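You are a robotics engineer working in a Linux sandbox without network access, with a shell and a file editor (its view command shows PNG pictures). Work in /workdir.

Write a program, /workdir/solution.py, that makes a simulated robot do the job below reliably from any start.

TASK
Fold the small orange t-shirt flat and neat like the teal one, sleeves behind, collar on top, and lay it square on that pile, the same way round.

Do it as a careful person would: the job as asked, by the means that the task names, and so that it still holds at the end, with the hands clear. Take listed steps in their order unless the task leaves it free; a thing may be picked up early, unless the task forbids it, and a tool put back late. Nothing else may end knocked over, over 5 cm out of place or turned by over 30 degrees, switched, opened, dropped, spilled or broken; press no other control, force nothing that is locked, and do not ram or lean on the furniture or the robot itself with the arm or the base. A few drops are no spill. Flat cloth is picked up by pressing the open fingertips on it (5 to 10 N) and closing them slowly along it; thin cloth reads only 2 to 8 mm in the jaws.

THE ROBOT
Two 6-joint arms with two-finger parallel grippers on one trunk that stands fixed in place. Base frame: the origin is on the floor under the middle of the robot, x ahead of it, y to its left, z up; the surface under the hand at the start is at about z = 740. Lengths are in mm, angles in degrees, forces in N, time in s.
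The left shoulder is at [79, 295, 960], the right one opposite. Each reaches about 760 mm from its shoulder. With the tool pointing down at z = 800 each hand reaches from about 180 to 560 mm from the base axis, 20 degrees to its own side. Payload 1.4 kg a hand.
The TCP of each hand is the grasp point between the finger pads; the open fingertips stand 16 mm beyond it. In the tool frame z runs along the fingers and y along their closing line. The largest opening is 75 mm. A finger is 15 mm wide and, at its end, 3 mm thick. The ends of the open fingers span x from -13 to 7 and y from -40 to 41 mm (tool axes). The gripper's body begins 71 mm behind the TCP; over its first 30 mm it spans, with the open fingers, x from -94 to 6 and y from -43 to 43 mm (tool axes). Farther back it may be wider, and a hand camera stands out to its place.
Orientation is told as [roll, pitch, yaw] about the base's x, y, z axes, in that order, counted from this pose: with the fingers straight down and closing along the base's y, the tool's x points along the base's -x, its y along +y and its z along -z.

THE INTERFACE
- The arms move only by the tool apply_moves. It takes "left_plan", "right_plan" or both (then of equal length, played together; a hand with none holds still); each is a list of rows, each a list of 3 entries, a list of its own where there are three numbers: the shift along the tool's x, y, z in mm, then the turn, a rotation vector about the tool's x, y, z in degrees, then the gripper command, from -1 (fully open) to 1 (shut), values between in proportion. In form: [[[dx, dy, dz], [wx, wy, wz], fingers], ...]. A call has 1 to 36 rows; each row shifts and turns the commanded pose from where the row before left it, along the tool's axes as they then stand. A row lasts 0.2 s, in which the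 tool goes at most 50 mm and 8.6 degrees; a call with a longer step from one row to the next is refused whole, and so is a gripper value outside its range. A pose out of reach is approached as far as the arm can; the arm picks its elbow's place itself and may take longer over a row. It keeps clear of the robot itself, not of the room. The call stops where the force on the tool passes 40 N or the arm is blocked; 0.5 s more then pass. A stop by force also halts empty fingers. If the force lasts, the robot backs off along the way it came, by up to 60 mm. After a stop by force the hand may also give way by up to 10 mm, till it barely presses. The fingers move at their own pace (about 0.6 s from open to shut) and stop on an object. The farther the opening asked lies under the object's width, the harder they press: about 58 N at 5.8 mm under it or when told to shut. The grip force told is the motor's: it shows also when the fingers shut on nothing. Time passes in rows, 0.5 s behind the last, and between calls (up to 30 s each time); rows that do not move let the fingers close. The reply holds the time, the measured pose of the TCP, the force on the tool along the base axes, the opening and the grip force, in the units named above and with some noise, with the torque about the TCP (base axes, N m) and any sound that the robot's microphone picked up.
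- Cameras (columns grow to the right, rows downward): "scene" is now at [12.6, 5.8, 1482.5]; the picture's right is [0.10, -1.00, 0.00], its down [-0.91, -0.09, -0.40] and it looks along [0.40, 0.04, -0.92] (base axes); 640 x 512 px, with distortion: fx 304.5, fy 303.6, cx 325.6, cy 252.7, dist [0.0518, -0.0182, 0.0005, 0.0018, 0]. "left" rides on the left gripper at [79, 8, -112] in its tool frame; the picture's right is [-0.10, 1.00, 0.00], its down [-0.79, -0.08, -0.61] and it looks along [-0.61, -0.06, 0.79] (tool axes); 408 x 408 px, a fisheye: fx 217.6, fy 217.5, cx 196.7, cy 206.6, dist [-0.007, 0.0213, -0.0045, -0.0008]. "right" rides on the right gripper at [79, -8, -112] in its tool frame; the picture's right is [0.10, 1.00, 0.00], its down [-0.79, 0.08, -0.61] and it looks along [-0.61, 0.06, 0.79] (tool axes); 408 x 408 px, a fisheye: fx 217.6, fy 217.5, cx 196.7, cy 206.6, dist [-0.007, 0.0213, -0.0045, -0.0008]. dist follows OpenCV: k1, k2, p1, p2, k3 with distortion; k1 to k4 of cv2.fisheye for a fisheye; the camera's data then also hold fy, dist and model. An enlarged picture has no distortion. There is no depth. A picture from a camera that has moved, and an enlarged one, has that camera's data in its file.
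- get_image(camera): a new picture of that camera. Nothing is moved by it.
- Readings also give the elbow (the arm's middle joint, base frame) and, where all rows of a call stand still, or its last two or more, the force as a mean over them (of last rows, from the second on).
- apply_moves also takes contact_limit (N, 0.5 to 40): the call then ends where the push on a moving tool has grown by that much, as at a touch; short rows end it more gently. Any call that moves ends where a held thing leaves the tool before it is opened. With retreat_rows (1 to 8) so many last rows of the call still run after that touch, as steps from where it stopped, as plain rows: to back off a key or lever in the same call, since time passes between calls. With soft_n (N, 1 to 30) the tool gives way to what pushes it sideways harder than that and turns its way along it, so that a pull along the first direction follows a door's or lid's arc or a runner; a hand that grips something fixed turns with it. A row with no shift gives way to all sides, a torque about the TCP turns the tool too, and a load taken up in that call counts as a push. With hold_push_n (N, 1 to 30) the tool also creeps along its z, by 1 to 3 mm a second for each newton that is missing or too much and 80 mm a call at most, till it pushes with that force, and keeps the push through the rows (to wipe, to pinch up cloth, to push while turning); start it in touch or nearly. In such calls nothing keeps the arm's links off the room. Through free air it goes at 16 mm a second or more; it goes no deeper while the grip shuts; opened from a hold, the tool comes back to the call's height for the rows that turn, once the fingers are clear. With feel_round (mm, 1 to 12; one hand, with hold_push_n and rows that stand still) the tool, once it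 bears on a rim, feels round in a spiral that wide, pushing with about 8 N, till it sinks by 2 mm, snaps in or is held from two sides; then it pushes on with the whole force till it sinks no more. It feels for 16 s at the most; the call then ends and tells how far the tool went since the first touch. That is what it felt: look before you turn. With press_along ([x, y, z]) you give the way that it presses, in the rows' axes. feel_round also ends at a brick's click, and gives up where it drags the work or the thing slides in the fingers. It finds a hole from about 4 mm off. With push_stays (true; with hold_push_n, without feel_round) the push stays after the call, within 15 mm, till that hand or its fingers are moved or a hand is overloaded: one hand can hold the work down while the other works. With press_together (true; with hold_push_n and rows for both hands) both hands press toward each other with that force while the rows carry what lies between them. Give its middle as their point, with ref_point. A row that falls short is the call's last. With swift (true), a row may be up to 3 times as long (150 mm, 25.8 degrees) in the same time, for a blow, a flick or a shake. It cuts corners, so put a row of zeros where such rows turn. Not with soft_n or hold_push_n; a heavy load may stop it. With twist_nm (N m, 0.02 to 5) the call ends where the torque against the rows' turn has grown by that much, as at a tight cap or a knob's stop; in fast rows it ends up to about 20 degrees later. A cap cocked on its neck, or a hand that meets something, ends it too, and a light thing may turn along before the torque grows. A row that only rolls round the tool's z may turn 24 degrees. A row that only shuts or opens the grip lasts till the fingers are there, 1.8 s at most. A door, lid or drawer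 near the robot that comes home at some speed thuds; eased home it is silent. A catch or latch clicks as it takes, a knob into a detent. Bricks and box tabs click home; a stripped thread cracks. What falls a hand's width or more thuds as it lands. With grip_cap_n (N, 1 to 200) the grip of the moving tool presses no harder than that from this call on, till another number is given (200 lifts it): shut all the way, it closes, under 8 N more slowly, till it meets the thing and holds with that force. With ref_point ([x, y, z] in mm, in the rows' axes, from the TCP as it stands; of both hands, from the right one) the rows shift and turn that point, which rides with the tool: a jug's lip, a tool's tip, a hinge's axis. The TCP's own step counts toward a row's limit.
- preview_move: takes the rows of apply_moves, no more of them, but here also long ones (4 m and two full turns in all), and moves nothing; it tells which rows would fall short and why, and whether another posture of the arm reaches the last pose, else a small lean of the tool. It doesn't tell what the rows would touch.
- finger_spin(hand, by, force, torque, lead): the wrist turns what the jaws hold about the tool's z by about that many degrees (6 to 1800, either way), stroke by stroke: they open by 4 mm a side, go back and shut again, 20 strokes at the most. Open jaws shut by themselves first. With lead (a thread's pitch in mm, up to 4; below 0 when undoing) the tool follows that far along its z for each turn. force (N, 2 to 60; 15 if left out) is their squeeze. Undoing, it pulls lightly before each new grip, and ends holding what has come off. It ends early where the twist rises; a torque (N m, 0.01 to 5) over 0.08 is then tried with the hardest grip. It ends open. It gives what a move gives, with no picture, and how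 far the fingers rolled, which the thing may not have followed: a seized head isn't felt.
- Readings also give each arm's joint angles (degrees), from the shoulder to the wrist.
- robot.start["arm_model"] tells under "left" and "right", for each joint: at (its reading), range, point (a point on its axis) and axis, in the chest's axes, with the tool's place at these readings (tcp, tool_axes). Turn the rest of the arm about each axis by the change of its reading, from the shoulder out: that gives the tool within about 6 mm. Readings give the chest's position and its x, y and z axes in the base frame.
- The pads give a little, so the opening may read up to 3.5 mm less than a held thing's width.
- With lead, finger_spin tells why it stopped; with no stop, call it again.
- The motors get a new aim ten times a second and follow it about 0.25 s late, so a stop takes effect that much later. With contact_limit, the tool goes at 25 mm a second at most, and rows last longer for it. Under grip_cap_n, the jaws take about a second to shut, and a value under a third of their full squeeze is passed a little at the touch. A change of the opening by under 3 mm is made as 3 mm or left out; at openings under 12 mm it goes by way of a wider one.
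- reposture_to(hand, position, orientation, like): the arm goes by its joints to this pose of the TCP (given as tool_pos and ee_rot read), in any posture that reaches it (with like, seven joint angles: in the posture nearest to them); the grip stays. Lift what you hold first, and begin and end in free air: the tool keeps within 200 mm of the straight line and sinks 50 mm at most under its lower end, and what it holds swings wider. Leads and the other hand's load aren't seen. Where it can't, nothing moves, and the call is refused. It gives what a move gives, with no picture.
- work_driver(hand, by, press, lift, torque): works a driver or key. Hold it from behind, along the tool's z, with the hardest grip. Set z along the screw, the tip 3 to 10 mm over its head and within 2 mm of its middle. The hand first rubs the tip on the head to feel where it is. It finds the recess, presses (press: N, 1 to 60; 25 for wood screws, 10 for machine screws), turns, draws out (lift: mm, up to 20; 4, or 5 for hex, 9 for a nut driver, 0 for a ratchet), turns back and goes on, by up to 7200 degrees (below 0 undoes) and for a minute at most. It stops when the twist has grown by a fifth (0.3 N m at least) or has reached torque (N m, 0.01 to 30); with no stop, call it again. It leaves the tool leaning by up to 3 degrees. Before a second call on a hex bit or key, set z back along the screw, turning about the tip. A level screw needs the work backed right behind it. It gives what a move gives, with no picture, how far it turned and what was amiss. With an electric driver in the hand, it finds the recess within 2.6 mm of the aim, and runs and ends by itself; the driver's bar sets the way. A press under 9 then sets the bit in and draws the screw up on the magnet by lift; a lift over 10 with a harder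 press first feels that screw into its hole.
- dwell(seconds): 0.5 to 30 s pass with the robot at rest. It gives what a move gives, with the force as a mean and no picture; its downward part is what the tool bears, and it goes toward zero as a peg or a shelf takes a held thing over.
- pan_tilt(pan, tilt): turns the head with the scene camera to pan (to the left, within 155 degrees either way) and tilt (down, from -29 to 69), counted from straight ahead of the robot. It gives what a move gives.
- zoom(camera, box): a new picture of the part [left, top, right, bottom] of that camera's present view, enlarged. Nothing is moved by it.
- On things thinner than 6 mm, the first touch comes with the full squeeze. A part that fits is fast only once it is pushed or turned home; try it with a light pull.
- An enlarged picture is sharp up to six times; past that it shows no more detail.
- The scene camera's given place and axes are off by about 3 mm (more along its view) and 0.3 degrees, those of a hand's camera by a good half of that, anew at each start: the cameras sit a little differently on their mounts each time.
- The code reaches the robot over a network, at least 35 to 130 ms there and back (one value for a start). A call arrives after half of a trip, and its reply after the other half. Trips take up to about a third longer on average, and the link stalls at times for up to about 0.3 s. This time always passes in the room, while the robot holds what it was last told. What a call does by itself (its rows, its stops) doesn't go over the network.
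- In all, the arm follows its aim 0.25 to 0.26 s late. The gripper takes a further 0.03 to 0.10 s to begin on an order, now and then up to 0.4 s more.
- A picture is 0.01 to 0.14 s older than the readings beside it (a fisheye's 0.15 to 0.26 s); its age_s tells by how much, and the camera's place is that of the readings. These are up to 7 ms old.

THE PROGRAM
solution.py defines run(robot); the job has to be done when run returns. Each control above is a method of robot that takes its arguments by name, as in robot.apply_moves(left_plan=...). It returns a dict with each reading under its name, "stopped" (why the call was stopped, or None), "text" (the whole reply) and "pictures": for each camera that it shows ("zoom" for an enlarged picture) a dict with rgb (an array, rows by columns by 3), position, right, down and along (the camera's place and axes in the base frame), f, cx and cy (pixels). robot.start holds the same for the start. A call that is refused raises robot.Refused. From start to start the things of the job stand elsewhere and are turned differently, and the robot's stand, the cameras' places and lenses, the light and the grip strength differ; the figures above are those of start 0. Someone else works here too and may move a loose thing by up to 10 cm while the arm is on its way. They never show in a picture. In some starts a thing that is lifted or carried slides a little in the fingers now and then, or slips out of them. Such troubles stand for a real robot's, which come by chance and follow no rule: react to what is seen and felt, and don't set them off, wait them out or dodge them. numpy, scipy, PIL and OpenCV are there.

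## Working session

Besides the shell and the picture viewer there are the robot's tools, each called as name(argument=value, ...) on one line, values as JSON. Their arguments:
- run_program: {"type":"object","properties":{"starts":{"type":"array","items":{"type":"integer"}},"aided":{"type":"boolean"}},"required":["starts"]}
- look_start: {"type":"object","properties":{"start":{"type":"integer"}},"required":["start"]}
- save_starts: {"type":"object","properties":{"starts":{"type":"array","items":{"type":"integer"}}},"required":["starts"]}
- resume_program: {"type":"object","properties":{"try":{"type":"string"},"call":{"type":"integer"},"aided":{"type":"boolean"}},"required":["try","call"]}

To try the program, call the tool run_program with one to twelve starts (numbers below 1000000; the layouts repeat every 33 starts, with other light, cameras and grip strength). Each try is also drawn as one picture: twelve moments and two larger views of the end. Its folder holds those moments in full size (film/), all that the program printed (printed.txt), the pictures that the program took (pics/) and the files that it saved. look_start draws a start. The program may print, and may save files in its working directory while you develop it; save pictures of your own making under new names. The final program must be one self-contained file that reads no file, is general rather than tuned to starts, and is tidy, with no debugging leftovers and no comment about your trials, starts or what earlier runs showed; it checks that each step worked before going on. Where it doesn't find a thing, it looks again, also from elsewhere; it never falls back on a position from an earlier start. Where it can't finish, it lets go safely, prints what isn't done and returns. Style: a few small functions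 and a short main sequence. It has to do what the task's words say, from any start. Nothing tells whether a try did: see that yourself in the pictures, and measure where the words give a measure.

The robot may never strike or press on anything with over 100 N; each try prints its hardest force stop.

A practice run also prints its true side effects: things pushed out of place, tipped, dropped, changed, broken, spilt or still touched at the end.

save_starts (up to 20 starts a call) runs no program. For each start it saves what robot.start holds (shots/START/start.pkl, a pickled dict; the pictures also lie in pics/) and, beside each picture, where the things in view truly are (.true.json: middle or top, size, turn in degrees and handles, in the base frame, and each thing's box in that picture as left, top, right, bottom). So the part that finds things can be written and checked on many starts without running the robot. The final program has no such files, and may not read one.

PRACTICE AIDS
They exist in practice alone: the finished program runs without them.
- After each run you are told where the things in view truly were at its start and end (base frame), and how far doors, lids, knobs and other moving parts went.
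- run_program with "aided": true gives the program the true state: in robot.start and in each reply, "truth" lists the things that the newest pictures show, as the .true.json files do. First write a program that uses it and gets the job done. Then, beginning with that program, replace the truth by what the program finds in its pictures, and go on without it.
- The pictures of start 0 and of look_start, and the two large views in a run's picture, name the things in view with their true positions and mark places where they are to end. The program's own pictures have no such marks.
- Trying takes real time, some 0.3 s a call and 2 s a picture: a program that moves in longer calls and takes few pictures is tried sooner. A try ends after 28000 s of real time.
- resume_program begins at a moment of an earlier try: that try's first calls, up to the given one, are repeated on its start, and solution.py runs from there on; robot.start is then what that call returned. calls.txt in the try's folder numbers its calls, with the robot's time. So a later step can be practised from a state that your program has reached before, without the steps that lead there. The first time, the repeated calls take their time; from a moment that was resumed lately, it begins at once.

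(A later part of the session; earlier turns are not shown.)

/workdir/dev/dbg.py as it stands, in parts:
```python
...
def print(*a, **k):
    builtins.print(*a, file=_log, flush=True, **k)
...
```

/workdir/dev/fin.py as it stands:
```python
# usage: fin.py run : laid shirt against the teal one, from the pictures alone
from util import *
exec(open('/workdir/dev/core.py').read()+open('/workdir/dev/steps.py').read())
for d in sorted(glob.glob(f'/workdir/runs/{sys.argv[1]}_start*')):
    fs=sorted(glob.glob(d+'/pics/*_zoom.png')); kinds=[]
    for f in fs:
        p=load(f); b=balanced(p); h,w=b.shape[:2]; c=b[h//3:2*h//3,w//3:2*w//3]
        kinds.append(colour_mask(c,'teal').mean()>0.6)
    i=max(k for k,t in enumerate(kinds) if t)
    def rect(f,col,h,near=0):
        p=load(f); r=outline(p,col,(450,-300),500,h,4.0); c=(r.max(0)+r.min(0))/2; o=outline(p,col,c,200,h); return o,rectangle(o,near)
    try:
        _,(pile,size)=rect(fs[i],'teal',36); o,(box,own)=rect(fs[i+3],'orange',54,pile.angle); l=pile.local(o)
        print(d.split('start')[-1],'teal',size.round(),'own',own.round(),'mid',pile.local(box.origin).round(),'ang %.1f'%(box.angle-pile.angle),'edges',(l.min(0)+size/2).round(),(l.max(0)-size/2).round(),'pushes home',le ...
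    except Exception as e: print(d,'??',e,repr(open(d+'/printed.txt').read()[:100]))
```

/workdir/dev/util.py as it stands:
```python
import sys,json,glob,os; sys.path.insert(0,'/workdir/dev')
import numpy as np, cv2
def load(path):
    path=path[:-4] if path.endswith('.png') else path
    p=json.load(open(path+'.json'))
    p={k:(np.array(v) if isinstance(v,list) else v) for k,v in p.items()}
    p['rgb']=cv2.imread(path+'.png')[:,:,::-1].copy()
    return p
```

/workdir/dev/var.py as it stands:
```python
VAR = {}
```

View /workdir/dev/o1.png

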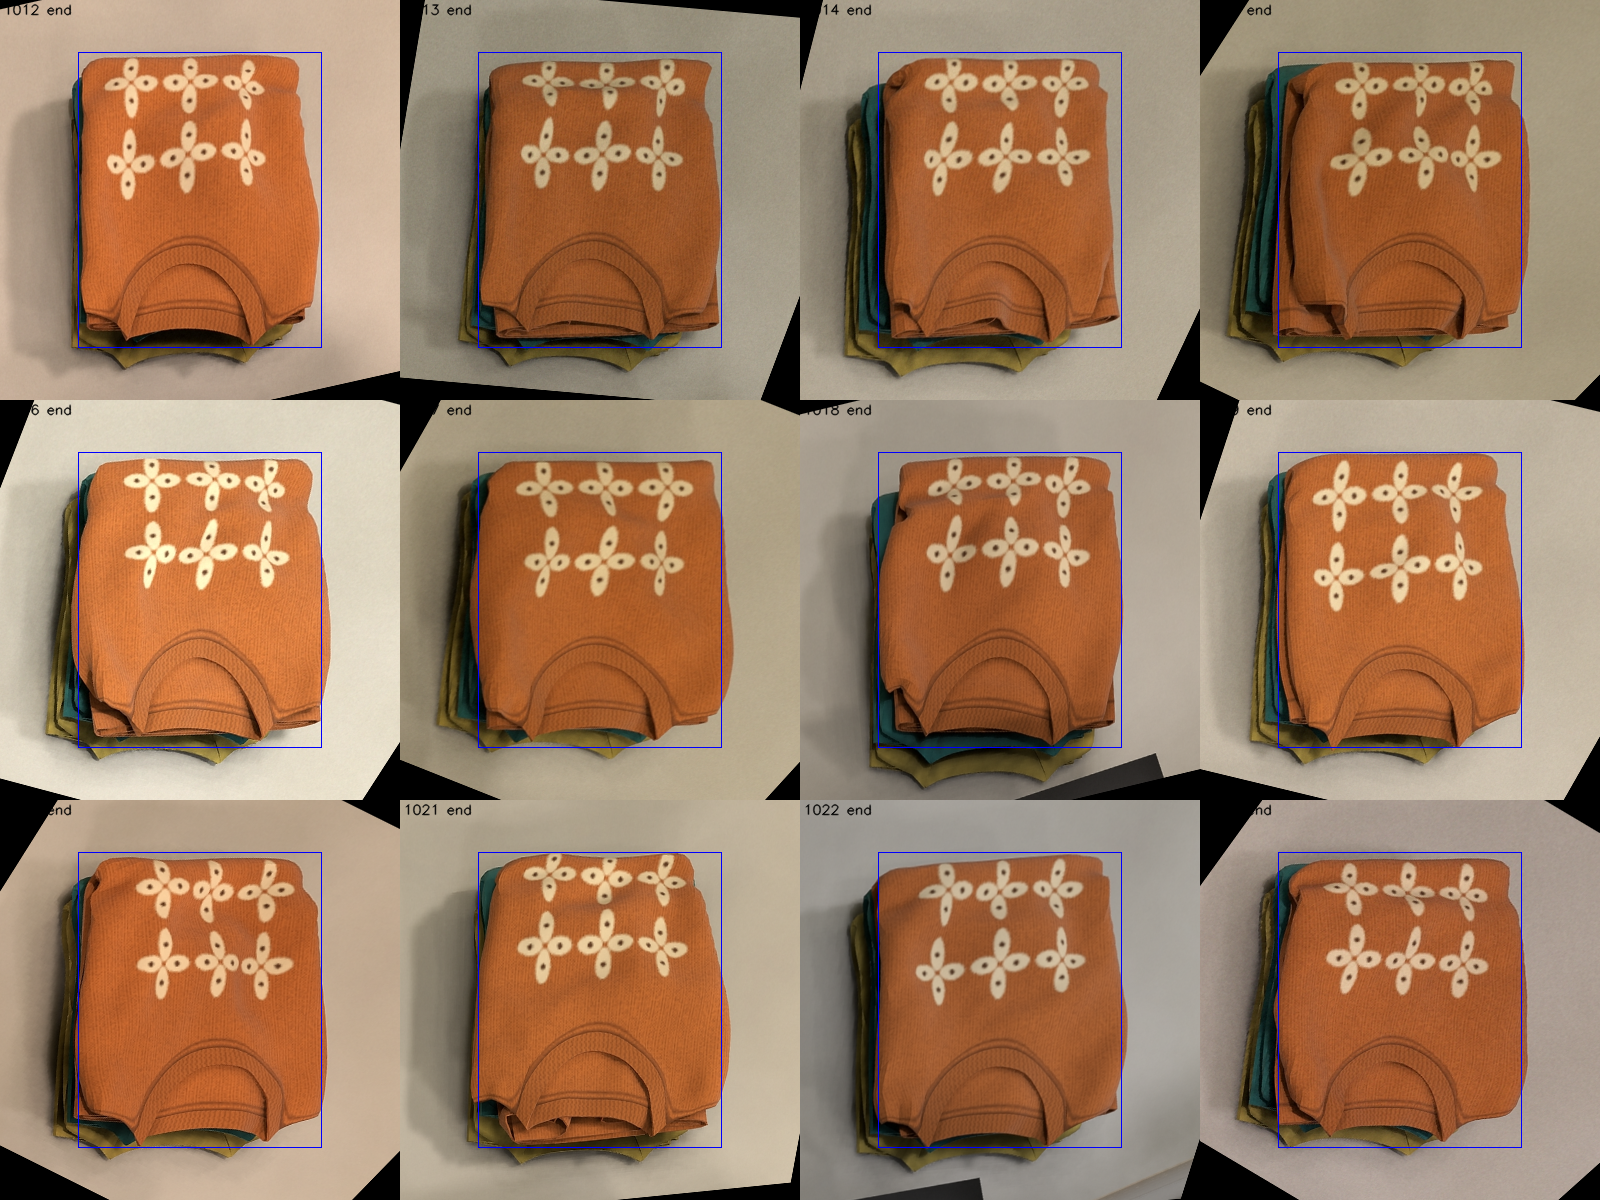

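run_program(starts=[1024,1025,1026,1027,1028,1029,1030,1031,1032,1033,1034,1035])

```text
start 1024: the program ran to its end; ended at 262 s after 196 calls; force stops 0; side effects: none; picture: runs/080_start1024/film.png
truly, at the start (base frame, mm): small orange t-shirt middle [435.0, 23.0, 742.0], its own corners (two of the hem, then the upper outer ends) [[648.0, 213.0, 742.0], [683.0, -118.0, 742.0], [347.0, -240.0, 743.0], [294.0, 262.0, 743.0]], the middle of its top edge [233.0, 2.0, 742.0], 100% lying open; folded teal t-shirt middle [364.0, -412.0, 771.0], turned 97.0 degrees; folded yellow t-shirt middle [351.0, -410.0, 750.0], turned 94.0 degrees
truly, at the end (base frame, mm): small orange t-shirt middle [386.0, -405.0, 794.0], its own corners (two of the hem, then the upper outer ends) [[296.0, -438.0, 796.0], [271.0, -385.0, 793.0], [380.0, -446.0, 795.0], [361.0, -352.0, 793.0]], the middle of its top edge [282.0, -414.0, 791.0], 26% lying open; folded teal t-shirt middle [376.0, -405.0, 771.0], turned 98.0 degrees; folded yellow t-shirt middle [360.0, -411.0, 750.0], turned 98.0 degrees

start 1025: the program ran to its end; ended at 79 s after 60 calls; force stops 0; side effects: none; picture: runs/080_start1025/film.png
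truly, at the start (base frame, mm): small orange t-shirt middle [428.0, 81.0, 742.0], its own corners (two of the hem, then the upper outer ends) [[642.0, 269.0, 742.0], [675.0, -62.0, 742.0], [338.0, -181.0, 743.0], [289.0, 321.0, 743.0]], the middle of its top edge [226.0, 62.0, 742.0], 100% lying open; folded teal t-shirt middle [430.0, -476.0, 771.0], turned 121.0 degrees; folded yellow t-shirt middle [418.0, -471.0, 750.0], turned 119.0 degrees
truly, at the end (base frame, mm): small orange t-shirt middle [512.0, 181.0, 747.0], its own corners (two of the hem, then the upper outer ends) [[568.0, -91.0, 742.0], [505.0, 26.0, 746.0], [372.0, 345.0, 755.0], [751.0, 218.0, 741.0]], the middle of its top edge [526.0, 361.0, 742.0], 70% lying open; folded teal t-shirt middle [430.0, -476.0, 771.0], turned 121.0 degrees; folded yellow t-shirt middle [418.0, -471.0, 750.0], turned 119.0 degrees
Not done: the shirt does not lie as it should for the next fold

start 1026: the program ran to its end; ended at 268 s after 204 calls; force stops 0; side effects: none; picture: runs/080_start1026/film.png
truly, at the start (base frame, mm): small orange t-shirt middle [489.0, 5.0, 742.0], its own corners (two of the hem, then the upper outer ends) [[718.0, 174.0, 742.0], [723.0, -159.0, 742.0], [377.0, -249.0, 743.0], [371.0, 255.0, 743.0]], the middle of its top edge [286.0, 2.0, 742.0], 100% lying open; folded teal t-shirt middle [383.0, -424.0, 771.0], turned 115.0 degrees; folded yellow t-shirt middle [370.0, -419.0, 750.0], turned 113.0 degrees
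truly, at the end (base frame, mm): small orange t-shirt middle [389.0, -418.0, 795.0], its own corners (two of the hem, then the upper outer ends) [[301.0, -477.0, 793.0], [293.0, -452.0, 797.0], [382.0, -480.0, 801.0], [397.0, -379.0, 791.0]], the middle of its top edge [287.0, -456.0, 798.0], 26% lying open; folded teal t-shirt middle [386.0, -417.0, 771.0], turned 112.0 degrees; folded yellow t-shirt middle [373.0, -418.0, 750.0], turned 112.0 degrees

start 1027: the program ran to its end; ended at 284 s after 217 calls; force stops 0; side effects: none; picture: runs/080_start1027/film.png
truly, at the start (base frame, mm): small orange t-shirt middle [452.0, 44.0, 742.0], its own corners (two of the hem, then the upper outer ends) [[659.0, 240.0, 742.0], [704.0, -90.0, 742.0], [372.0, -221.0, 743.0], [304.0, 279.0, 743.0]], the middle of its top edge [251.0, 17.0, 742.0], 100% lying open; folded teal t-shirt middle [392.0, -375.0, 771.0], turned 91.0 degrees; folded yellow t-shirt middle [381.0, -368.0, 750.0], turned 89.0 degrees
truly, at the end (base frame, mm): small orange t-shirt middle [397.0, -382.0, 796.0], its own corners (two of the hem, then the upper outer ends) [[290.0, -417.0, 792.0], [278.0, -378.0, 797.0], [379.0, -445.0, 804.0], [448.0, -398.0, 790.0]], the middle of its top edge [294.0, -361.0, 796.0], 26% lying open; folded teal t-shirt middle [389.0, -382.0, 771.0], turned 94.0 degrees; folded yellow t-shirt middle [375.0, -387.0, 750.0], turned 95.0 degrees

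start 1028: the program ran to its end; ended at 252 s after 191 calls; force stops 0; side effects: none; picture: runs/080_start1028/film.png
truly, at the start (base frame, mm): small orange t-shirt middle [420.0, -47.0, 742.0], its own corners (two of the hem, then the upper outer ends) [[676.0, 78.0, 742.0], [620.0, -250.0, 742.0], [265.0, -277.0, 743.0], [349.0, 221.0, 743.0]], the middle of its top edge [220.0, -13.0, 742.0], 100% lying open
truly, at the end (base frame, mm): small orange t-shirt middle [407.0, -572.0, 795.0], its own corners (two of the hem, then the upper outer ends) [[310.0, -585.0, 798.0], [310.0, -564.0, 801.0], [399.0, -595.0, 805.0], [433.0, -574.0, 789.0]], the middle of its top edge [300.0, -586.0, 800.0], 26% lying open; folded teal t-shirt middle [397.0, -571.0, 771.0], turned 97.0 degrees; folded yellow t-shirt middle [382.0, -574.0, 750.0], turned 99.0 degrees

start 1029: the program ran to its end; ended at 255 s after 197 calls; force stops 0; side effects: none; picture: runs/080_start1029/film.png
truly, at the start (base frame, mm): small orange t-shirt middle [498.0, 158.0, 742.0], its own corners (two of the hem, then the upper outer ends) [[737.0, 314.0, 742.0], [722.0, -18.0, 742.0], [372.0, -89.0, 743.0], [394.0, 415.0, 743.0]], the middle of its top edge [295.0, 167.0, 742.0], 100% lying open; folded teal t-shirt middle [442.0, -287.0, 771.0], turned 61.0 degrees; folded yellow t-shirt middle [438.0, -280.0, 750.0], turned 58.0 degrees
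truly, at the end (base frame, mm): small orange t-shirt middle [446.0, -291.0, 796.0], its own corners (two of the hem, then the upper outer ends) [[355.0, -261.0, 793.0], [378.0, -214.0, 790.0], [389.0, -329.0, 804.0], [477.0, -309.0, 787.0]], the middle of its top edge [348.0, -238.0, 786.0], 25% lying open

start 1030: the program ran to its end; ended at 257 s after 189 calls; force stops 0; side effects: none; picture: runs/080_start1030/film.png
truly, at the start (base frame, mm): small orange t-shirt middle [429.0, -1.0, 742.0], its own corners (two of the hem, then the upper outer ends) [[668.0, 154.0, 742.0], [652.0, -178.0, 742.0], [302.0, -247.0, 743.0], [326.0, 257.0, 743.0]], the middle of its top edge [226.0, 9.0, 742.0], 100% lying open; folded teal t-shirt middle [415.0, -405.0, 771.0], turned 100.0 degrees; folded yellow t-shirt middle [401.0, -406.0, 750.0], turned 98.0 degrees
truly, at the end (base frame, mm): small orange t-shirt middle [417.0, -402.0, 796.0], its own corners (two of the hem, then the upper outer ends) [[325.0, -454.0, 792.0], [315.0, -413.0, 792.0], [407.0, -473.0, 803.0], [433.0, -369.0, 790.0]], the middle of its top edge [308.0, -426.0, 791.0], 25% lying open; folded teal t-shirt middle [411.0, -405.0, 771.0], turned 104.0 degrees; folded yellow t-shirt middle [396.0, -412.0, 750.0], turned 103.0 degrees

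start 1031: the program ran to its end; ended at 249 s after 178 calls; force stops 0; side effects: none; picture: runs/080_start1031/film.png
truly, at the start (base frame, mm): small orange t-shirt middle [501.0, 36.0, 742.0], its own corners (two of the hem, then the upper outer ends) [[752.0, 170.0, 742.0], [709.0, -160.0, 742.0], [354.0, -200.0, 743.0], [420.0, 301.0, 743.0]], the middle of its top edge [300.0, 62.0, 742.0], 100% lying open; folded teal t-shirt middle [410.0, -393.0, 771.0], turned 109.0 degrees; folded yellow t-shirt middle [397.0, -392.0, 750.0], turned 106.0 degrees
truly, at the end (base frame, mm): small orange t-shirt middle [404.0, -394.0, 795.0], its own corners (two of the hem, then the upper outer ends) [[318.0, -467.0, 787.0], [303.0, -411.0, 795.0], [406.0, -443.0, 804.0], [429.0, -377.0, 789.0]], the middle of its top edge [303.0, -430.0, 792.0], 25% lying open; folded teal t-shirt middle [417.0, -391.0, 771.0], turned 110.0 degrees; folded yellow t-shirt middle [398.0, -395.0, 750.0], turned 109.0 degrees

start 1032: the program ran to its end; ended at 246 s after 194 calls; force stops 0; side effects: none; picture: runs/080_start1032/film.png
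truly, at the start (base frame, mm): small orange t-shirt middle [456.0, 116.0, 742.0], its own corners (two of the hem, then the upper outer ends) [[723.0, 218.0, 742.0], [637.0, -104.0, 742.0], [280.0, -98.0, 743.0], [410.0, 390.0, 743.0]], the middle of its top edge [260.0, 169.0, 742.0], 100% lying open; folded teal t-shirt middle [367.0, -294.0, 771.0], turned 84.0 degrees; folded yellow t-shirt middle [357.0, -279.0, 750.0], turned 81.0 degrees
truly, at the end (base frame, mm): small orange t-shirt middle [375.0, -304.0, 795.0], its own corners (two of the hem, then the upper outer ends) [[273.0, -329.0, 791.0], [275.0, -286.0, 792.0], [361.0, -345.0, 809.0], [405.0, -337.0, 791.0]], the middle of its top edge [267.0, -295.0, 791.0], 25% lying open; folded teal t-shirt middle [370.0, -301.0, 771.0], turned 91.0 degrees; folded yellow t-shirt middle [357.0, -297.0, 750.0], turned 89.0 degrees

start 1033: the program ran to its end; ended at 280 s after 216 calls; force stops 0; side effects: none; picture: runs/080_start1033/film.png
truly, at the start (base frame, mm): small orange t-shirt middle [464.0, -58.0, 742.0], its own corners (two of the hem, then the upper outer ends) [[702.0, 100.0, 742.0], [689.0, -233.0, 742.0], [339.0, -306.0, 743.0], [359.0, 199.0, 743.0]], the middle of its top edge [261.0, -50.0, 742.0], 100% lying open; folded teal t-shirt middle [470.0, -477.0, 771.0], turned 103.0 degrees; folded yellow t-shirt middle [456.0, -478.0, 750.0], turned 100.0 degrees
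truly, at the end (base frame, mm): small orange t-shirt middle [474.0, -475.0, 795.0], its own corners (two of the hem, then the upper outer ends) [[388.0, -534.0, 797.0], [377.0, -510.0, 799.0], [483.0, -511.0, 794.0], [480.0, -487.0, 787.0]], the middle of its top edge [368.0, -503.0, 800.0], 26% lying open; folded teal t-shirt middle [466.0, -479.0, 771.0], turned 104.0 degrees; folded yellow t-shirt middle [453.0, -483.0, 750.0], turned 104.0 degrees

start 1034: the program ran to its end; ended at 372 s after 273 calls; force stops 0; side effects: none; picture: runs/080_start1034/film.png
truly, at the start (base frame, mm): small orange t-shirt middle [427.0, -14.0, 742.0], its own corners (two of the hem, then the upper outer ends) [[623.0, 193.0, 742.0], [686.0, -134.0, 742.0], [362.0, -284.0, 743.0], [267.0, 212.0, 743.0]], the middle of its top edge [228.0, -53.0, 742.0], 100% lying open; folded teal t-shirt middle [333.0, -455.0, 771.0], turned 109.0 degrees; folded yellow t-shirt middle [320.0, -454.0, 750.0], turned 107.0 degrees
truly, at the end (base frame, mm): small orange t-shirt middle [308.0, -429.0, 792.0], its own corners (two of the hem, then the upper outer ends) [[216.0, -456.0, 794.0], [214.0, -422.0, 773.0], [282.0, -480.0, 800.0], [309.0, -395.0, 791.0]], the middle of its top edge [197.0, -454.0, 787.0], 24% lying open; folded teal t-shirt middle [310.0, -480.0, 771.0], turned 141.0 degrees; folded yellow t-shirt middle [298.0, -470.0, 750.0], turned 134.0 degrees
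Not done: the pile could not be pushed into place

start 1035: the program ran to its end; ended at 252 s after 197 calls; force stops 0; side effects: none; picture: runs/080_start1035/film.png
truly, at the start (base frame, mm): small orange t-shirt middle [500.0, -60.0, 742.0], its own corners (two of the hem, then the upper outer ends) [[721.0, 121.0, 742.0], [741.0, -212.0, 742.0], [401.0, -318.0, 743.0], [370.0, 185.0, 743.0]], the middle of its top edge [297.0, -72.0, 742.0], 100% lying open; folded teal t-shirt middle [430.0, -481.0, 771.0], turned 119.0 degrees; folded yellow t-shirt middle [418.0, -475.0, 750.0], turned 116.0 degrees
truly, at the end (base frame, mm): small orange t-shirt middle [420.0, -475.0, 794.0], its own corners (two of the hem, then the upper outer ends) [[338.0, -541.0, 792.0], [320.0, -486.0, 793.0], [429.0, -514.0, 799.0], [412.0, -491.0, 786.0]], the middle of its top edge [310.0, -494.0, 791.0], 27% lying open; folded teal t-shirt middle [420.0, -483.0, 771.0], turned 107.0 degrees; folded yellow t-shirt middle [400.0, -488.0, 750.0], turned 107.0 degrees
```

View /workdir/runs/080_start1025/film.png

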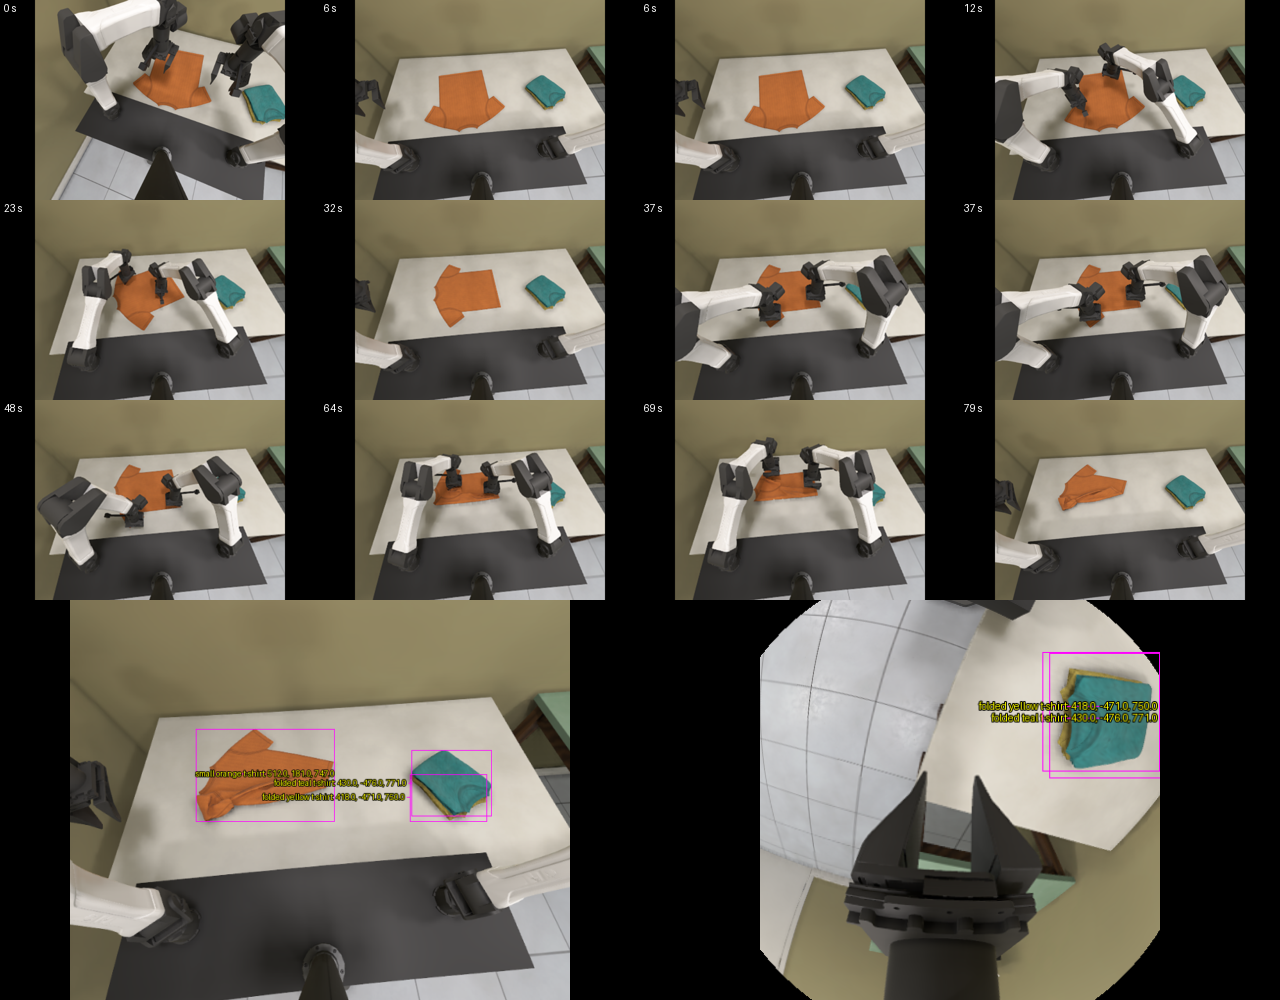

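View /workdir/runs/080_start1034/film.png

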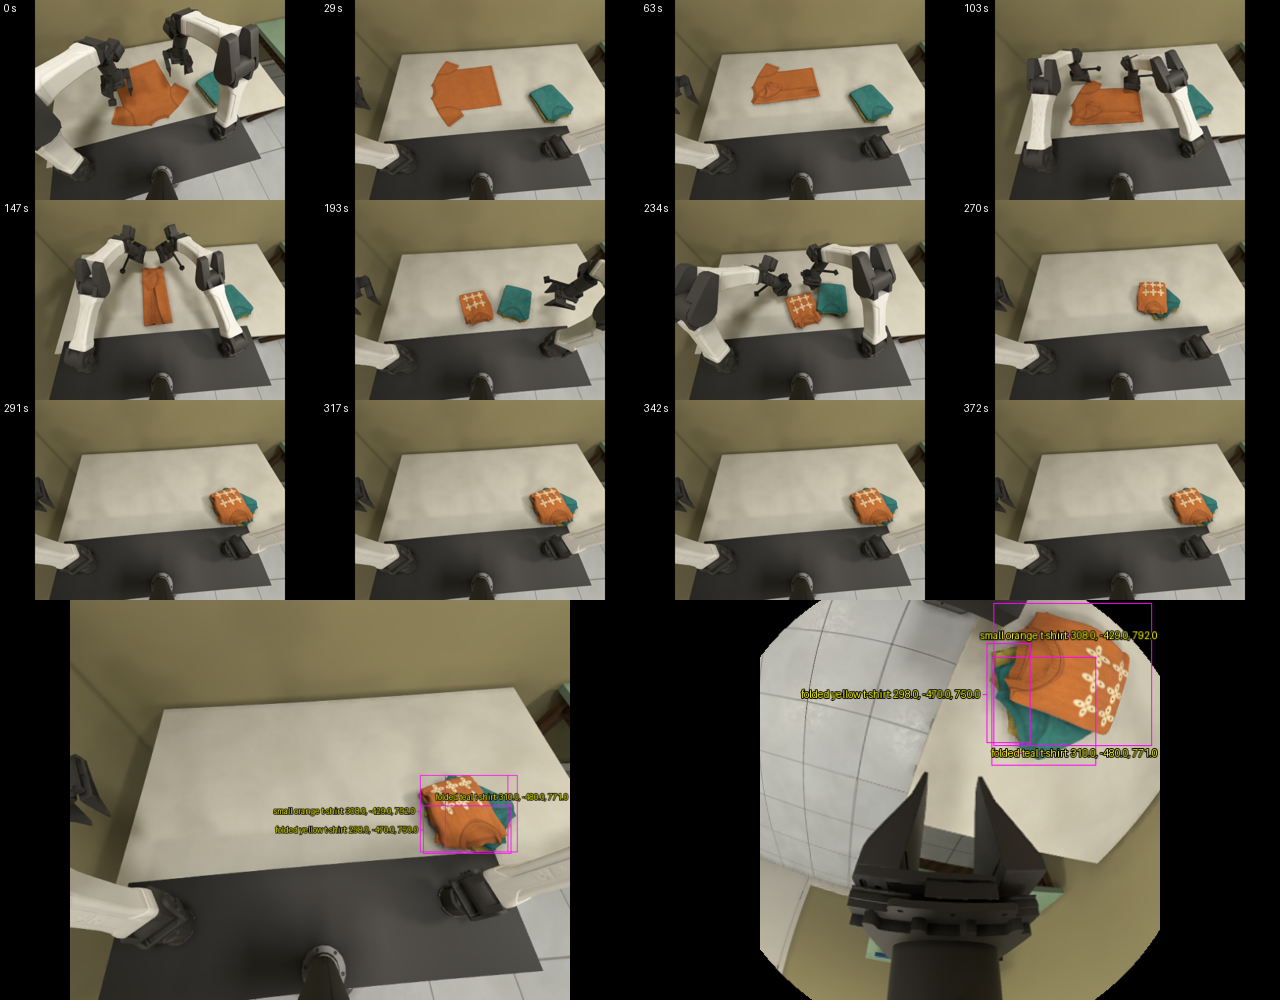

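```bash
cd /workdir/dev && python3 fin.py 080; cut -c1-200 ../runs/080_start1025/calls.txt; ls ../runs/080_start1025/pics | grep png; cat seq.py
```

```text
1024 teal [216. 182.] own [223. 193.] mid [5. 0.] ang 0.8 edges [  1. -10.] [10.  2.] pushes home 1 ''
1025 teal [219. 191.] own [337. 377.] mid [407. 446.] ang -12.4 edges [327. 378.] [468. 565.] pushes home -1 'Not done: the shirt does not lie as it should for the next fold\n'
1026 teal [219. 184.] own [219. 186.] mid [-2.  2.] ang 1.8 edges [-3. -0.] [-4.  2.] pushes home 1 ''
1027 teal [220. 185.] own [228. 188.] mid [-2.  5.] ang 0.3 edges [-6.  0.] [3. 4.] pushes home 1 ''
1028 teal [218. 184.] own [222. 195.] mid [5. 4.] ang -0.1 edges [ 4. -3.] [7. 9.] pushes home 1 ''
1029 teal [221. 183.] own [232. 178.] mid [3. 4.] ang -3.7 edges [-2.  7.] [11.  6.] pushes home 1 ''
1030 teal [219. 187.] own [227. 182.] mid [ 1. -0.] ang 1.2 edges [-1. -1.] [ 6. -5.] pushes home 1 ''
1031 teal [220. 187.] own [222. 181.] mid [-6. -1.] ang 1.5 edges [-8. -1.] [-3. -6.] pushes home 1 ''
1032 teal [221. 183.] own [225. 185.] mid [ 2. -1.] ang 0.1 edges [-1. -3.] [ 4. -1.] pushes home 1 ''
1033 teal [219. 186.] own [222. 191.] mid [3. 2.] ang 4.3 edges [ 0. -7.] [9. 3.] pushes home 1 ''
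1034 teal [219. 181.] own [232. 178.] mid [1. 6.] ang -2.0 edges [-5.  8.] [5. 3.] pushes home 6 'Not done: the pile could not be pushed into place\n'
1035 teal [220. 186.] own [233. 192.] mid [5. 4.] ang -1.4 edges [-2.  2.] [13.  7.] pushes home 1 ''
1 1.4 s pan_tilt
2 2.2 s apply_moves
3 6.0 s apply_moves
4 6.1 s get_image
5 6.3 s zoom
6 6.4 s get_image
7 6.6 s zoom
8 11.7 s apply_moves
9 11.8 s get_image
10 12.9 s apply_moves
11 14.3 s apply_moves
12 15.2 s apply_moves
13 16.0 s apply_moves
14 17.4 s apply_moves
15 18.2 s apply_moves
16 19.6 s apply_moves
17 20.4 s apply_moves
18 22.0 s apply_moves
19 22.8 s apply_moves
20 23.9 s apply_moves
21 24.7 s apply_moves
22 25.8 s apply_moves
23 27.0 s apply_moves
24 31.6 s apply_moves
25 31.7 s get_image
26 31.9 s zoom
27 36.8 s apply_moves
28 36.9 s get_image
29 38.0 s apply_moves
30 38.8 s apply_moves
31 40.0 s apply_moves
32 41.0 s apply_moves
33 41.1 s get_image
34 41.3 s get_image
35 42.3 s apply_moves
36 43.1 s apply_moves
37 44.2 s apply_moves
38 45.2 s apply_moves
39 45.2 s get_image
40 45.5 s get_image
41 46.4 s apply_moves
42 47.2 s apply_moves
43 48.2 s apply_moves
44 49.0 s apply_moves
45 49.1 s get_image
46 51.9 s apply_moves
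47 54.6 s apply_moves
48 55.4 s apply_moves
49 58.4 s apply_moves
50 64.0 s apply_moves
51 66.1 s apply_moves
52 67.1 s apply_moves
53 68.3 s apply_moves
54 69.3 s apply_moves
55 73.9 s apply_moves
56 74.0 s get_image
57 74.2 s zoom
58 76.4 s apply_moves
59 77.2 s apply_moves
60 78.7 s apply_moves
000_left.png
000_right.png
000_scene.png
005_scene.png
006_zoom.png
007_scene.png
008_zoom.png
011_scene.png
030_scene.png
031_zoom.png
034_scene.png
039_left.png
040_right.png
046_left.png
047_right.png
053_left.png
067_scene.png
068_zoom.png
# usage: seq.py out run start : all zooms as top views
from util import *
from core import *
out,run,s=sys.argv[1:4]; ims=[]
for f in sorted(glob.glob(f'/workdir/runs/{run}_start{s}/pics/*_zoom.png')):
    p=load(f); o=outline(p,'orange',(450,0),500,8,3.0)
    if o is None: continue
    c=(o.max(0)+o.min(0))/2
    uv=project(p,np.array([[c[0],c[1],745]]))[0]
    if np.abs(uv/np.array(p['rgb'].shape[1::-1])-0.5).max()>0.2: continue
    x,y=np.meshgrid(c[0]+np.linspace(270,-270,460),c[1]+np.linspace(270,-270,460),indexing='ij')
    uv=project(p,np.dstack([x,y,np.full_like(x,748)])).astype(np.float32)
    im=cv2.remap(p['rgb'],uv[...,0],uv[...,1],cv2.INTER_CUBIC)[...,::-1].astype(float)
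    im=(im*(200/np.percentile(im,90))).clip(0,255).astype(np.uint8); cv2.putText(im,f.split('/')[-1][:3],(3,14),0,0.5,(0,0,255),1,cv2.LINE_AA); ims.append(im)
while len(ims)%4: ims.append(np.zeros_like(ims[0]))
cv2.imwrite(f'/workdir/dev/{out}.png',np.vstack([np.hstack(ims[i:i+4]) for i in range(0,len(ims),4)]))
```

```bash
cd /workdir/runs/080_start1025 && ls film; python3 - <<'E'
import cv2,numpy as np,glob
P='pics/'
ims=[cv2.resize(cv2.imread(P+f),(480,480)) for f in ['031_zoom.png','039_left.png','040_right.png','046_left.png','047_right.png','053_left.png','068_zoom.png','034_scene.png']]
cv2.imwrite('/workdir/dev/o1.png',np.vstack([np.hstack(ims[:4]),np.hstack(ims[4:])]))
fs=sorted(glob.glob('film/*'))
print(fs)
E
cd ../080_start1034; ls film; ls pics | grep png | tr '\n' ' '; sed -n 150,273p calls.txt | tr '\n' ';'
```

```text
00_0s.png
01_6s.png
02_6s.png
03_12s.png
04_23s.png
05_32s.png
06_37s.png
07_37s.png
08_48s.png
09_64s.png
10_69s.png
11_79s.png
['film/00_0s.png', 'film/01_6s.png', 'film/02_6s.png', 'film/03_12s.png', 'film/04_23s.png', 'film/05_32s.png', 'film/06_37s.png', 'film/07_37s.png', 'film/08_48s.png', 'film/09_64s.png', 'film/10_69s.png', 'film/11_79s.png']
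00_0s.png
01_29s.png
02_63s.png
03_103s.png
04_147s.png
05_193s.png
06_234s.png
07_270s.png
08_291s.png
09_317s.png
10_342s.png
11_372s.png
000_left.png 000_right.png 000_scene.png 005_scene.png 006_zoom.png 007_scene.png 008_zoom.png 010_scene.png 027_scene.png 028_zoom.png 031_scene.png 036_left.png 037_right.png 043_left.png 044_right.png 059_scene.png 060_zoom.png 062_scene.png 074_scene.png 075_zoom.png 077_scene.png 083_left.png 084_right.png 091_left.png 092_right.png 098_right.png 112_scene.png 113_zoom.png 115_scene.png 130_scene.png 131_zoom.png 133_scene.png 139_left.png 140_right.png 147_left.png 153_scene.png 154_zoom.png 163_scene.png 164_zoom.png 165_scene.png 166_zoom.png 168_scene.png 177_scene.png 178_zoom.png 180_scene.png 189_scene.png 190_zoom.png 192_scene.png 201_scene.png 202_zoom.png 203_scene.png 204_zoom.png 206_scene.png 211_left.png 212_right.png 217_left.png 225_scene.png 226_zoom.png 237_scene.png 238_zoom.png 239_scene.png 240_zoom.png 242_scene.png 251_scene.png 252_zoom.png 254_scene.png 259_scene.png 260_zoom.png 262_scene.png 267_scene.png 268_zoom.png 270_scene.png 275_scene.png 276_zoom.png 278_scene.png 283_scene.png 284_zoom.png 286_scene.png 291_scene.png 292_zoom.png 294_scene.png 150 190.0 s apply_moves;151 191.2 s apply_moves;152 192.8 s apply_moves;153 195.0 s apply_moves;154 195.1 s get_image;155 195.2 s zoom;156 200.0 s apply_moves;157 200.1 s get_image;158 201.1 s apply_moves;159 202.9 s apply_moves;160 204.3 s apply_moves;161 206.1 s apply_moves;162 207.3 s apply_moves;163 208.8 s apply_moves;164 213.4 s apply_moves;165 213.5 s get_image;166 213.7 s zoom;167 216.1 s apply_moves;168 216.2 s get_image;169 217.2 s apply_moves;170 219.0 s apply_moves;171 220.4 s apply_moves;172 222.2 s apply_moves;173 223.4 s apply_moves;174 225.0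 s apply_moves;175 227.6 s apply_moves;176 227.6 s get_image;177 227.8 s zoom;178 227.9 s get_image;179 228.0 s zoom;180 233.4 s apply_moves;181 233.5 s get_image;182 234.6 s apply_moves;183 235.4 s apply_moves;184 236.8 s apply_moves;185 237.6 s apply_moves;186 237.6 s get_image;187 237.8 s get_image;188 238.6 s apply_moves;189 239.3 s apply_moves;190 241.2 s apply_moves;191 242.0 s apply_moves;192 242.1 s get_image;193 244.9 s apply_moves;194 247.4 s apply_moves;195 248.2 s apply_moves;196 250.3 s apply_moves;197 253.4 s apply_moves;198 256.4 s apply_moves;199 256.5 s get_image;200 256.6 s zoom;201 258.1 s apply_moves;202 258.9 s apply_moves;203 259.9 s apply_moves;204 261.3 s apply_moves;205 262.1 s apply_moves;206 263.1 s apply_moves;207 264.5 s apply_moves;208 265.7 s apply_moves;209 270.3 s apply_moves;210 270.4 s get_image;211 270.5 s zoom;212 270.6 s get_image;213 270.7 s zoom;214 275.7 s apply_moves;215 275.8 s get_image;216 276.8 s apply_moves;217 278.6 s apply_moves;218 280.0 s apply_moves;219 283.0 s apply_moves;220 284.2 s apply_moves;221 285.8 s apply_moves;222 291.2 s apply_moves;223 291.2 s get_image;224 291.4 s zoom;225 296.1 s apply_moves;226 296.2 s get_image;227 297.2 s apply_moves;228 298.4 s apply_moves;229 303.2 s apply_moves;230 304.0 s reposture_to;231 304.1 s get_image;232 304.2 s zoom;233 308.9 s apply_moves;234 309.0 s get_image;235 310.1 s apply_moves;236 311.3 s apply_moves;237 315.9 s apply_moves;238 316.7 s reposture_to;239 316.8 s get_image;240 316.9 s zoom;241 321.6 s apply_moves;242 321.7 s get_image;243 322.7 s apply_moves;244 323.9 s apply_moves;245 328.7 s apply_moves;246 329.5 s reposture_to;247 329.6 s get_image;248 329.7 s zoom;249 334.6 s apply_moves;250 334.7 s get_image;251 335.7 s apply_moves;252 336.9 s apply_moves;253 341.5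 s apply_moves;254 342.3 s reposture_to;255 342.4 s get_image;256 342.5 s zoom;257 347.2 s apply_moves;258 347.3 s get_image;259 348.4 s apply_moves;260 349.6 s apply_moves;261 354.1 s apply_moves;262 355.0 s reposture_to;263 355.1 s get_image;264 355.2 s zoom;265 359.9 s apply_moves;266 360.0 s get_image;267 361.0 s apply_moves;268 362.2 s apply_moves;269 366.8 s apply_moves;270 367.6 s reposture_to;271 369.8 s apply_moves;272 370.6 s apply_moves;273 372.0 s apply_moves;
```

View /workdir/dev/o1.png

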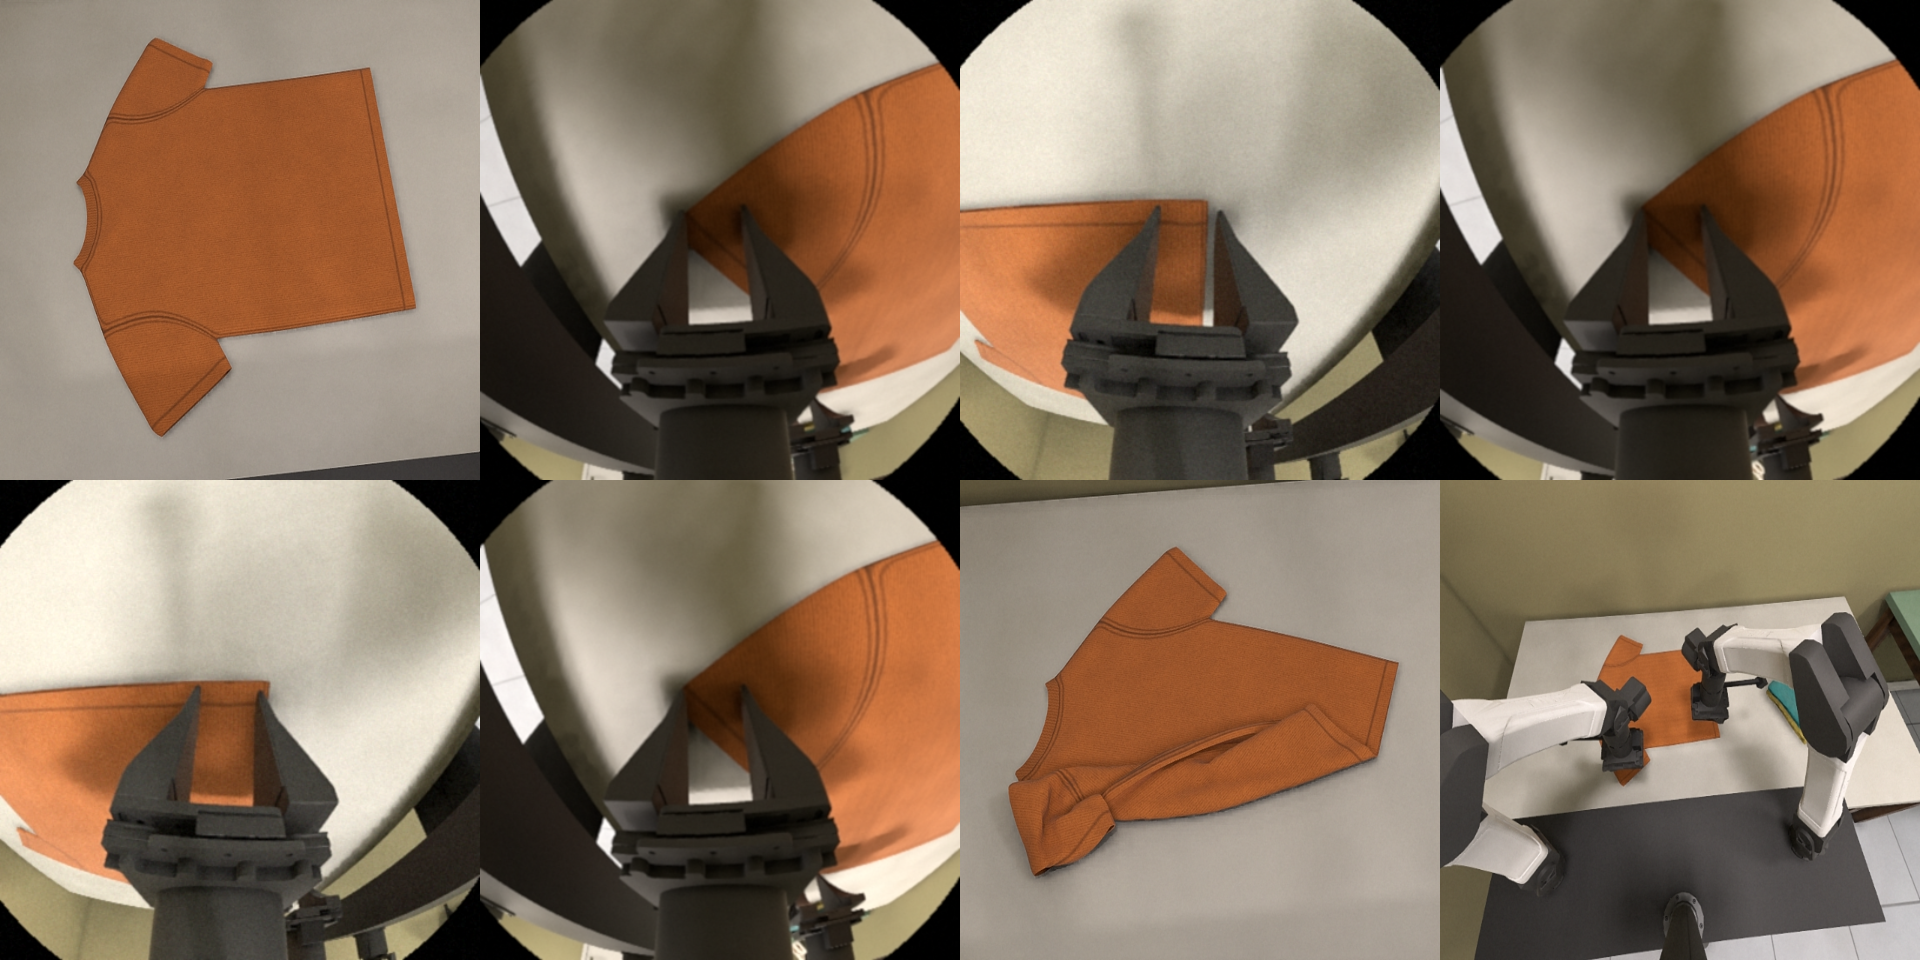

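```bash
cd /workdir/dev && sed -n 60,200p dbg.py; cat mk.sh; cat exp_sides.py; python3 - <<'E'
import cv2,numpy as np
P='/workdir/runs/080_start1025/film/'
ims=[cv2.imread(P+f) for f in ['08_48s.png','09_64s.png','10_69s.png']]
ims=[cv2.resize(i[60:380,60:460],(640,512),interpolation=cv2.INTER_CUBIC) for i in ims]
cv2.imwrite('/workdir/dev/o1.png',np.hstack(ims))
E
```

```text
@hook("squared")
def _(old, arms, pile, hands):
    DBG("hover"); new = old(arms, pile, hands); local = pile.local(arms.seen["orange"][0] + arms.drift)
    print("squared", hands.local(new.origin).round(), "turn %.1f" % (new.angle - hands.angle), "edges", [edge(local, 1, k, -100, 20)((-100, 20)).round() for k in (1, -1)], "tail", local[:, 0].min().round())
    return new
@hook("push")
def _(old, arms, pile, goal):
    print("push", pile.origin[:2].round(), round(pile.angle, 1), "goal", goal.origin[:2].round(), round(goal.angle)); old(arms, pile, goal)
@hook("move_pile")
def _(old, arms, colour, *a):
    f, size = old(arms, colour, *a); print(colour, f.origin[:2].round(), round(f.angle, 1), size.round()); return f, size
@hook("carry")
def _(old, arms, points, *a):
    box, size = rectangle(points); print("packet", box.origin[:2].round(), round(box.angle, 1), size.round()); return old(arms, points, *a)
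@hook("check")
def _(old, arms, pile, size):
    old(arms, pile, size); points = arms.seen["orange"][0] + arms.drift; local = pile.local(points); box = rectangle(points, pile.angle)[0]
    print("LAID", pile.local(box.origin).round(), round(box.angle - pile.angle, 1), rectangle(points, pile.angle)[1].round(), local.min(0).round(), local.max(0).round())
    if SIDES: SIDEVIEW(arms, pile)
SIDES = 0
def SIDEVIEW(arms, pile):
    for tip, axes in ((pile.at(0, -215, 45), tool(pile.angle + 90 - 25, 48)), (pile.at(0, 215, 45), tool(pile.angle - 90 + 25, 48))):
        h = "right" if pile.local(tip)[1] < 0 else "left"
        arms.seen.clear()
        arms.swing({h: (tip + 120 * UP, axes)}, 75)
        arms.move({h: [(tip + 10 * UP, lean(h, tip + 10 * UP, axes))]})
        arms.picture(h)
        arms.leave([h], 200)
@hook("fold")
def _(old, arms, name, *a, **k):
    if STAGE <= ("first side", "second side", "collar half").index(name): old(arms, name, *a, **k)
@hook("stack")
def _(old, arms):
    print("packet", rectangle(find(arms, "orange", 14))[1].round()) if STOP else old(arms)
@hook("disturbed", Arms)
def _(old, self):
    r = old(self)
    if r: print("strays")
    return r
@hook("move", Arms)
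def _(old, self, paths, *a, **k):
    for h, path in paths.items():
        m = [margin(h, g[0], g[1]) for g in path]
        if min(m) < 0:
            g = path[int(np.argmin(m))]
            print("  !! margin", h, np.round(g[0]), np.round(joints(h, *g[:2])[0]), np.round(joints(h, *g[:2])[1]))
    ok = old(self, paths, *a, **k)
    if not ok:
        print("  stopped:", str(self.reply["stopped"])[:120], [l[:200] for l in self.reply["text"].split("\n") if "out of reach" in l]); DBG("  at")
    elif a[:1] in ((6,), (22,)) or k.get("step") in (6, 22): DBG("beside" if 6 in (a[:1] + (k.get("step"),)) else "pushed")
    return ok
cd /workdir; cat dev/core.py dev/steps.py dev/var.py dev/dbg.py $@ > solution.py; python3 -m py_compile solution.py; date
CUFF = 88
def fold_collar(arms, frame, points, attempt): return True
def stack(arms): pass
@hook("draw", Arms)
def _(old, self, *a, **k):
    r = old(self, *a, **k); DBG("drawn"); return r
```

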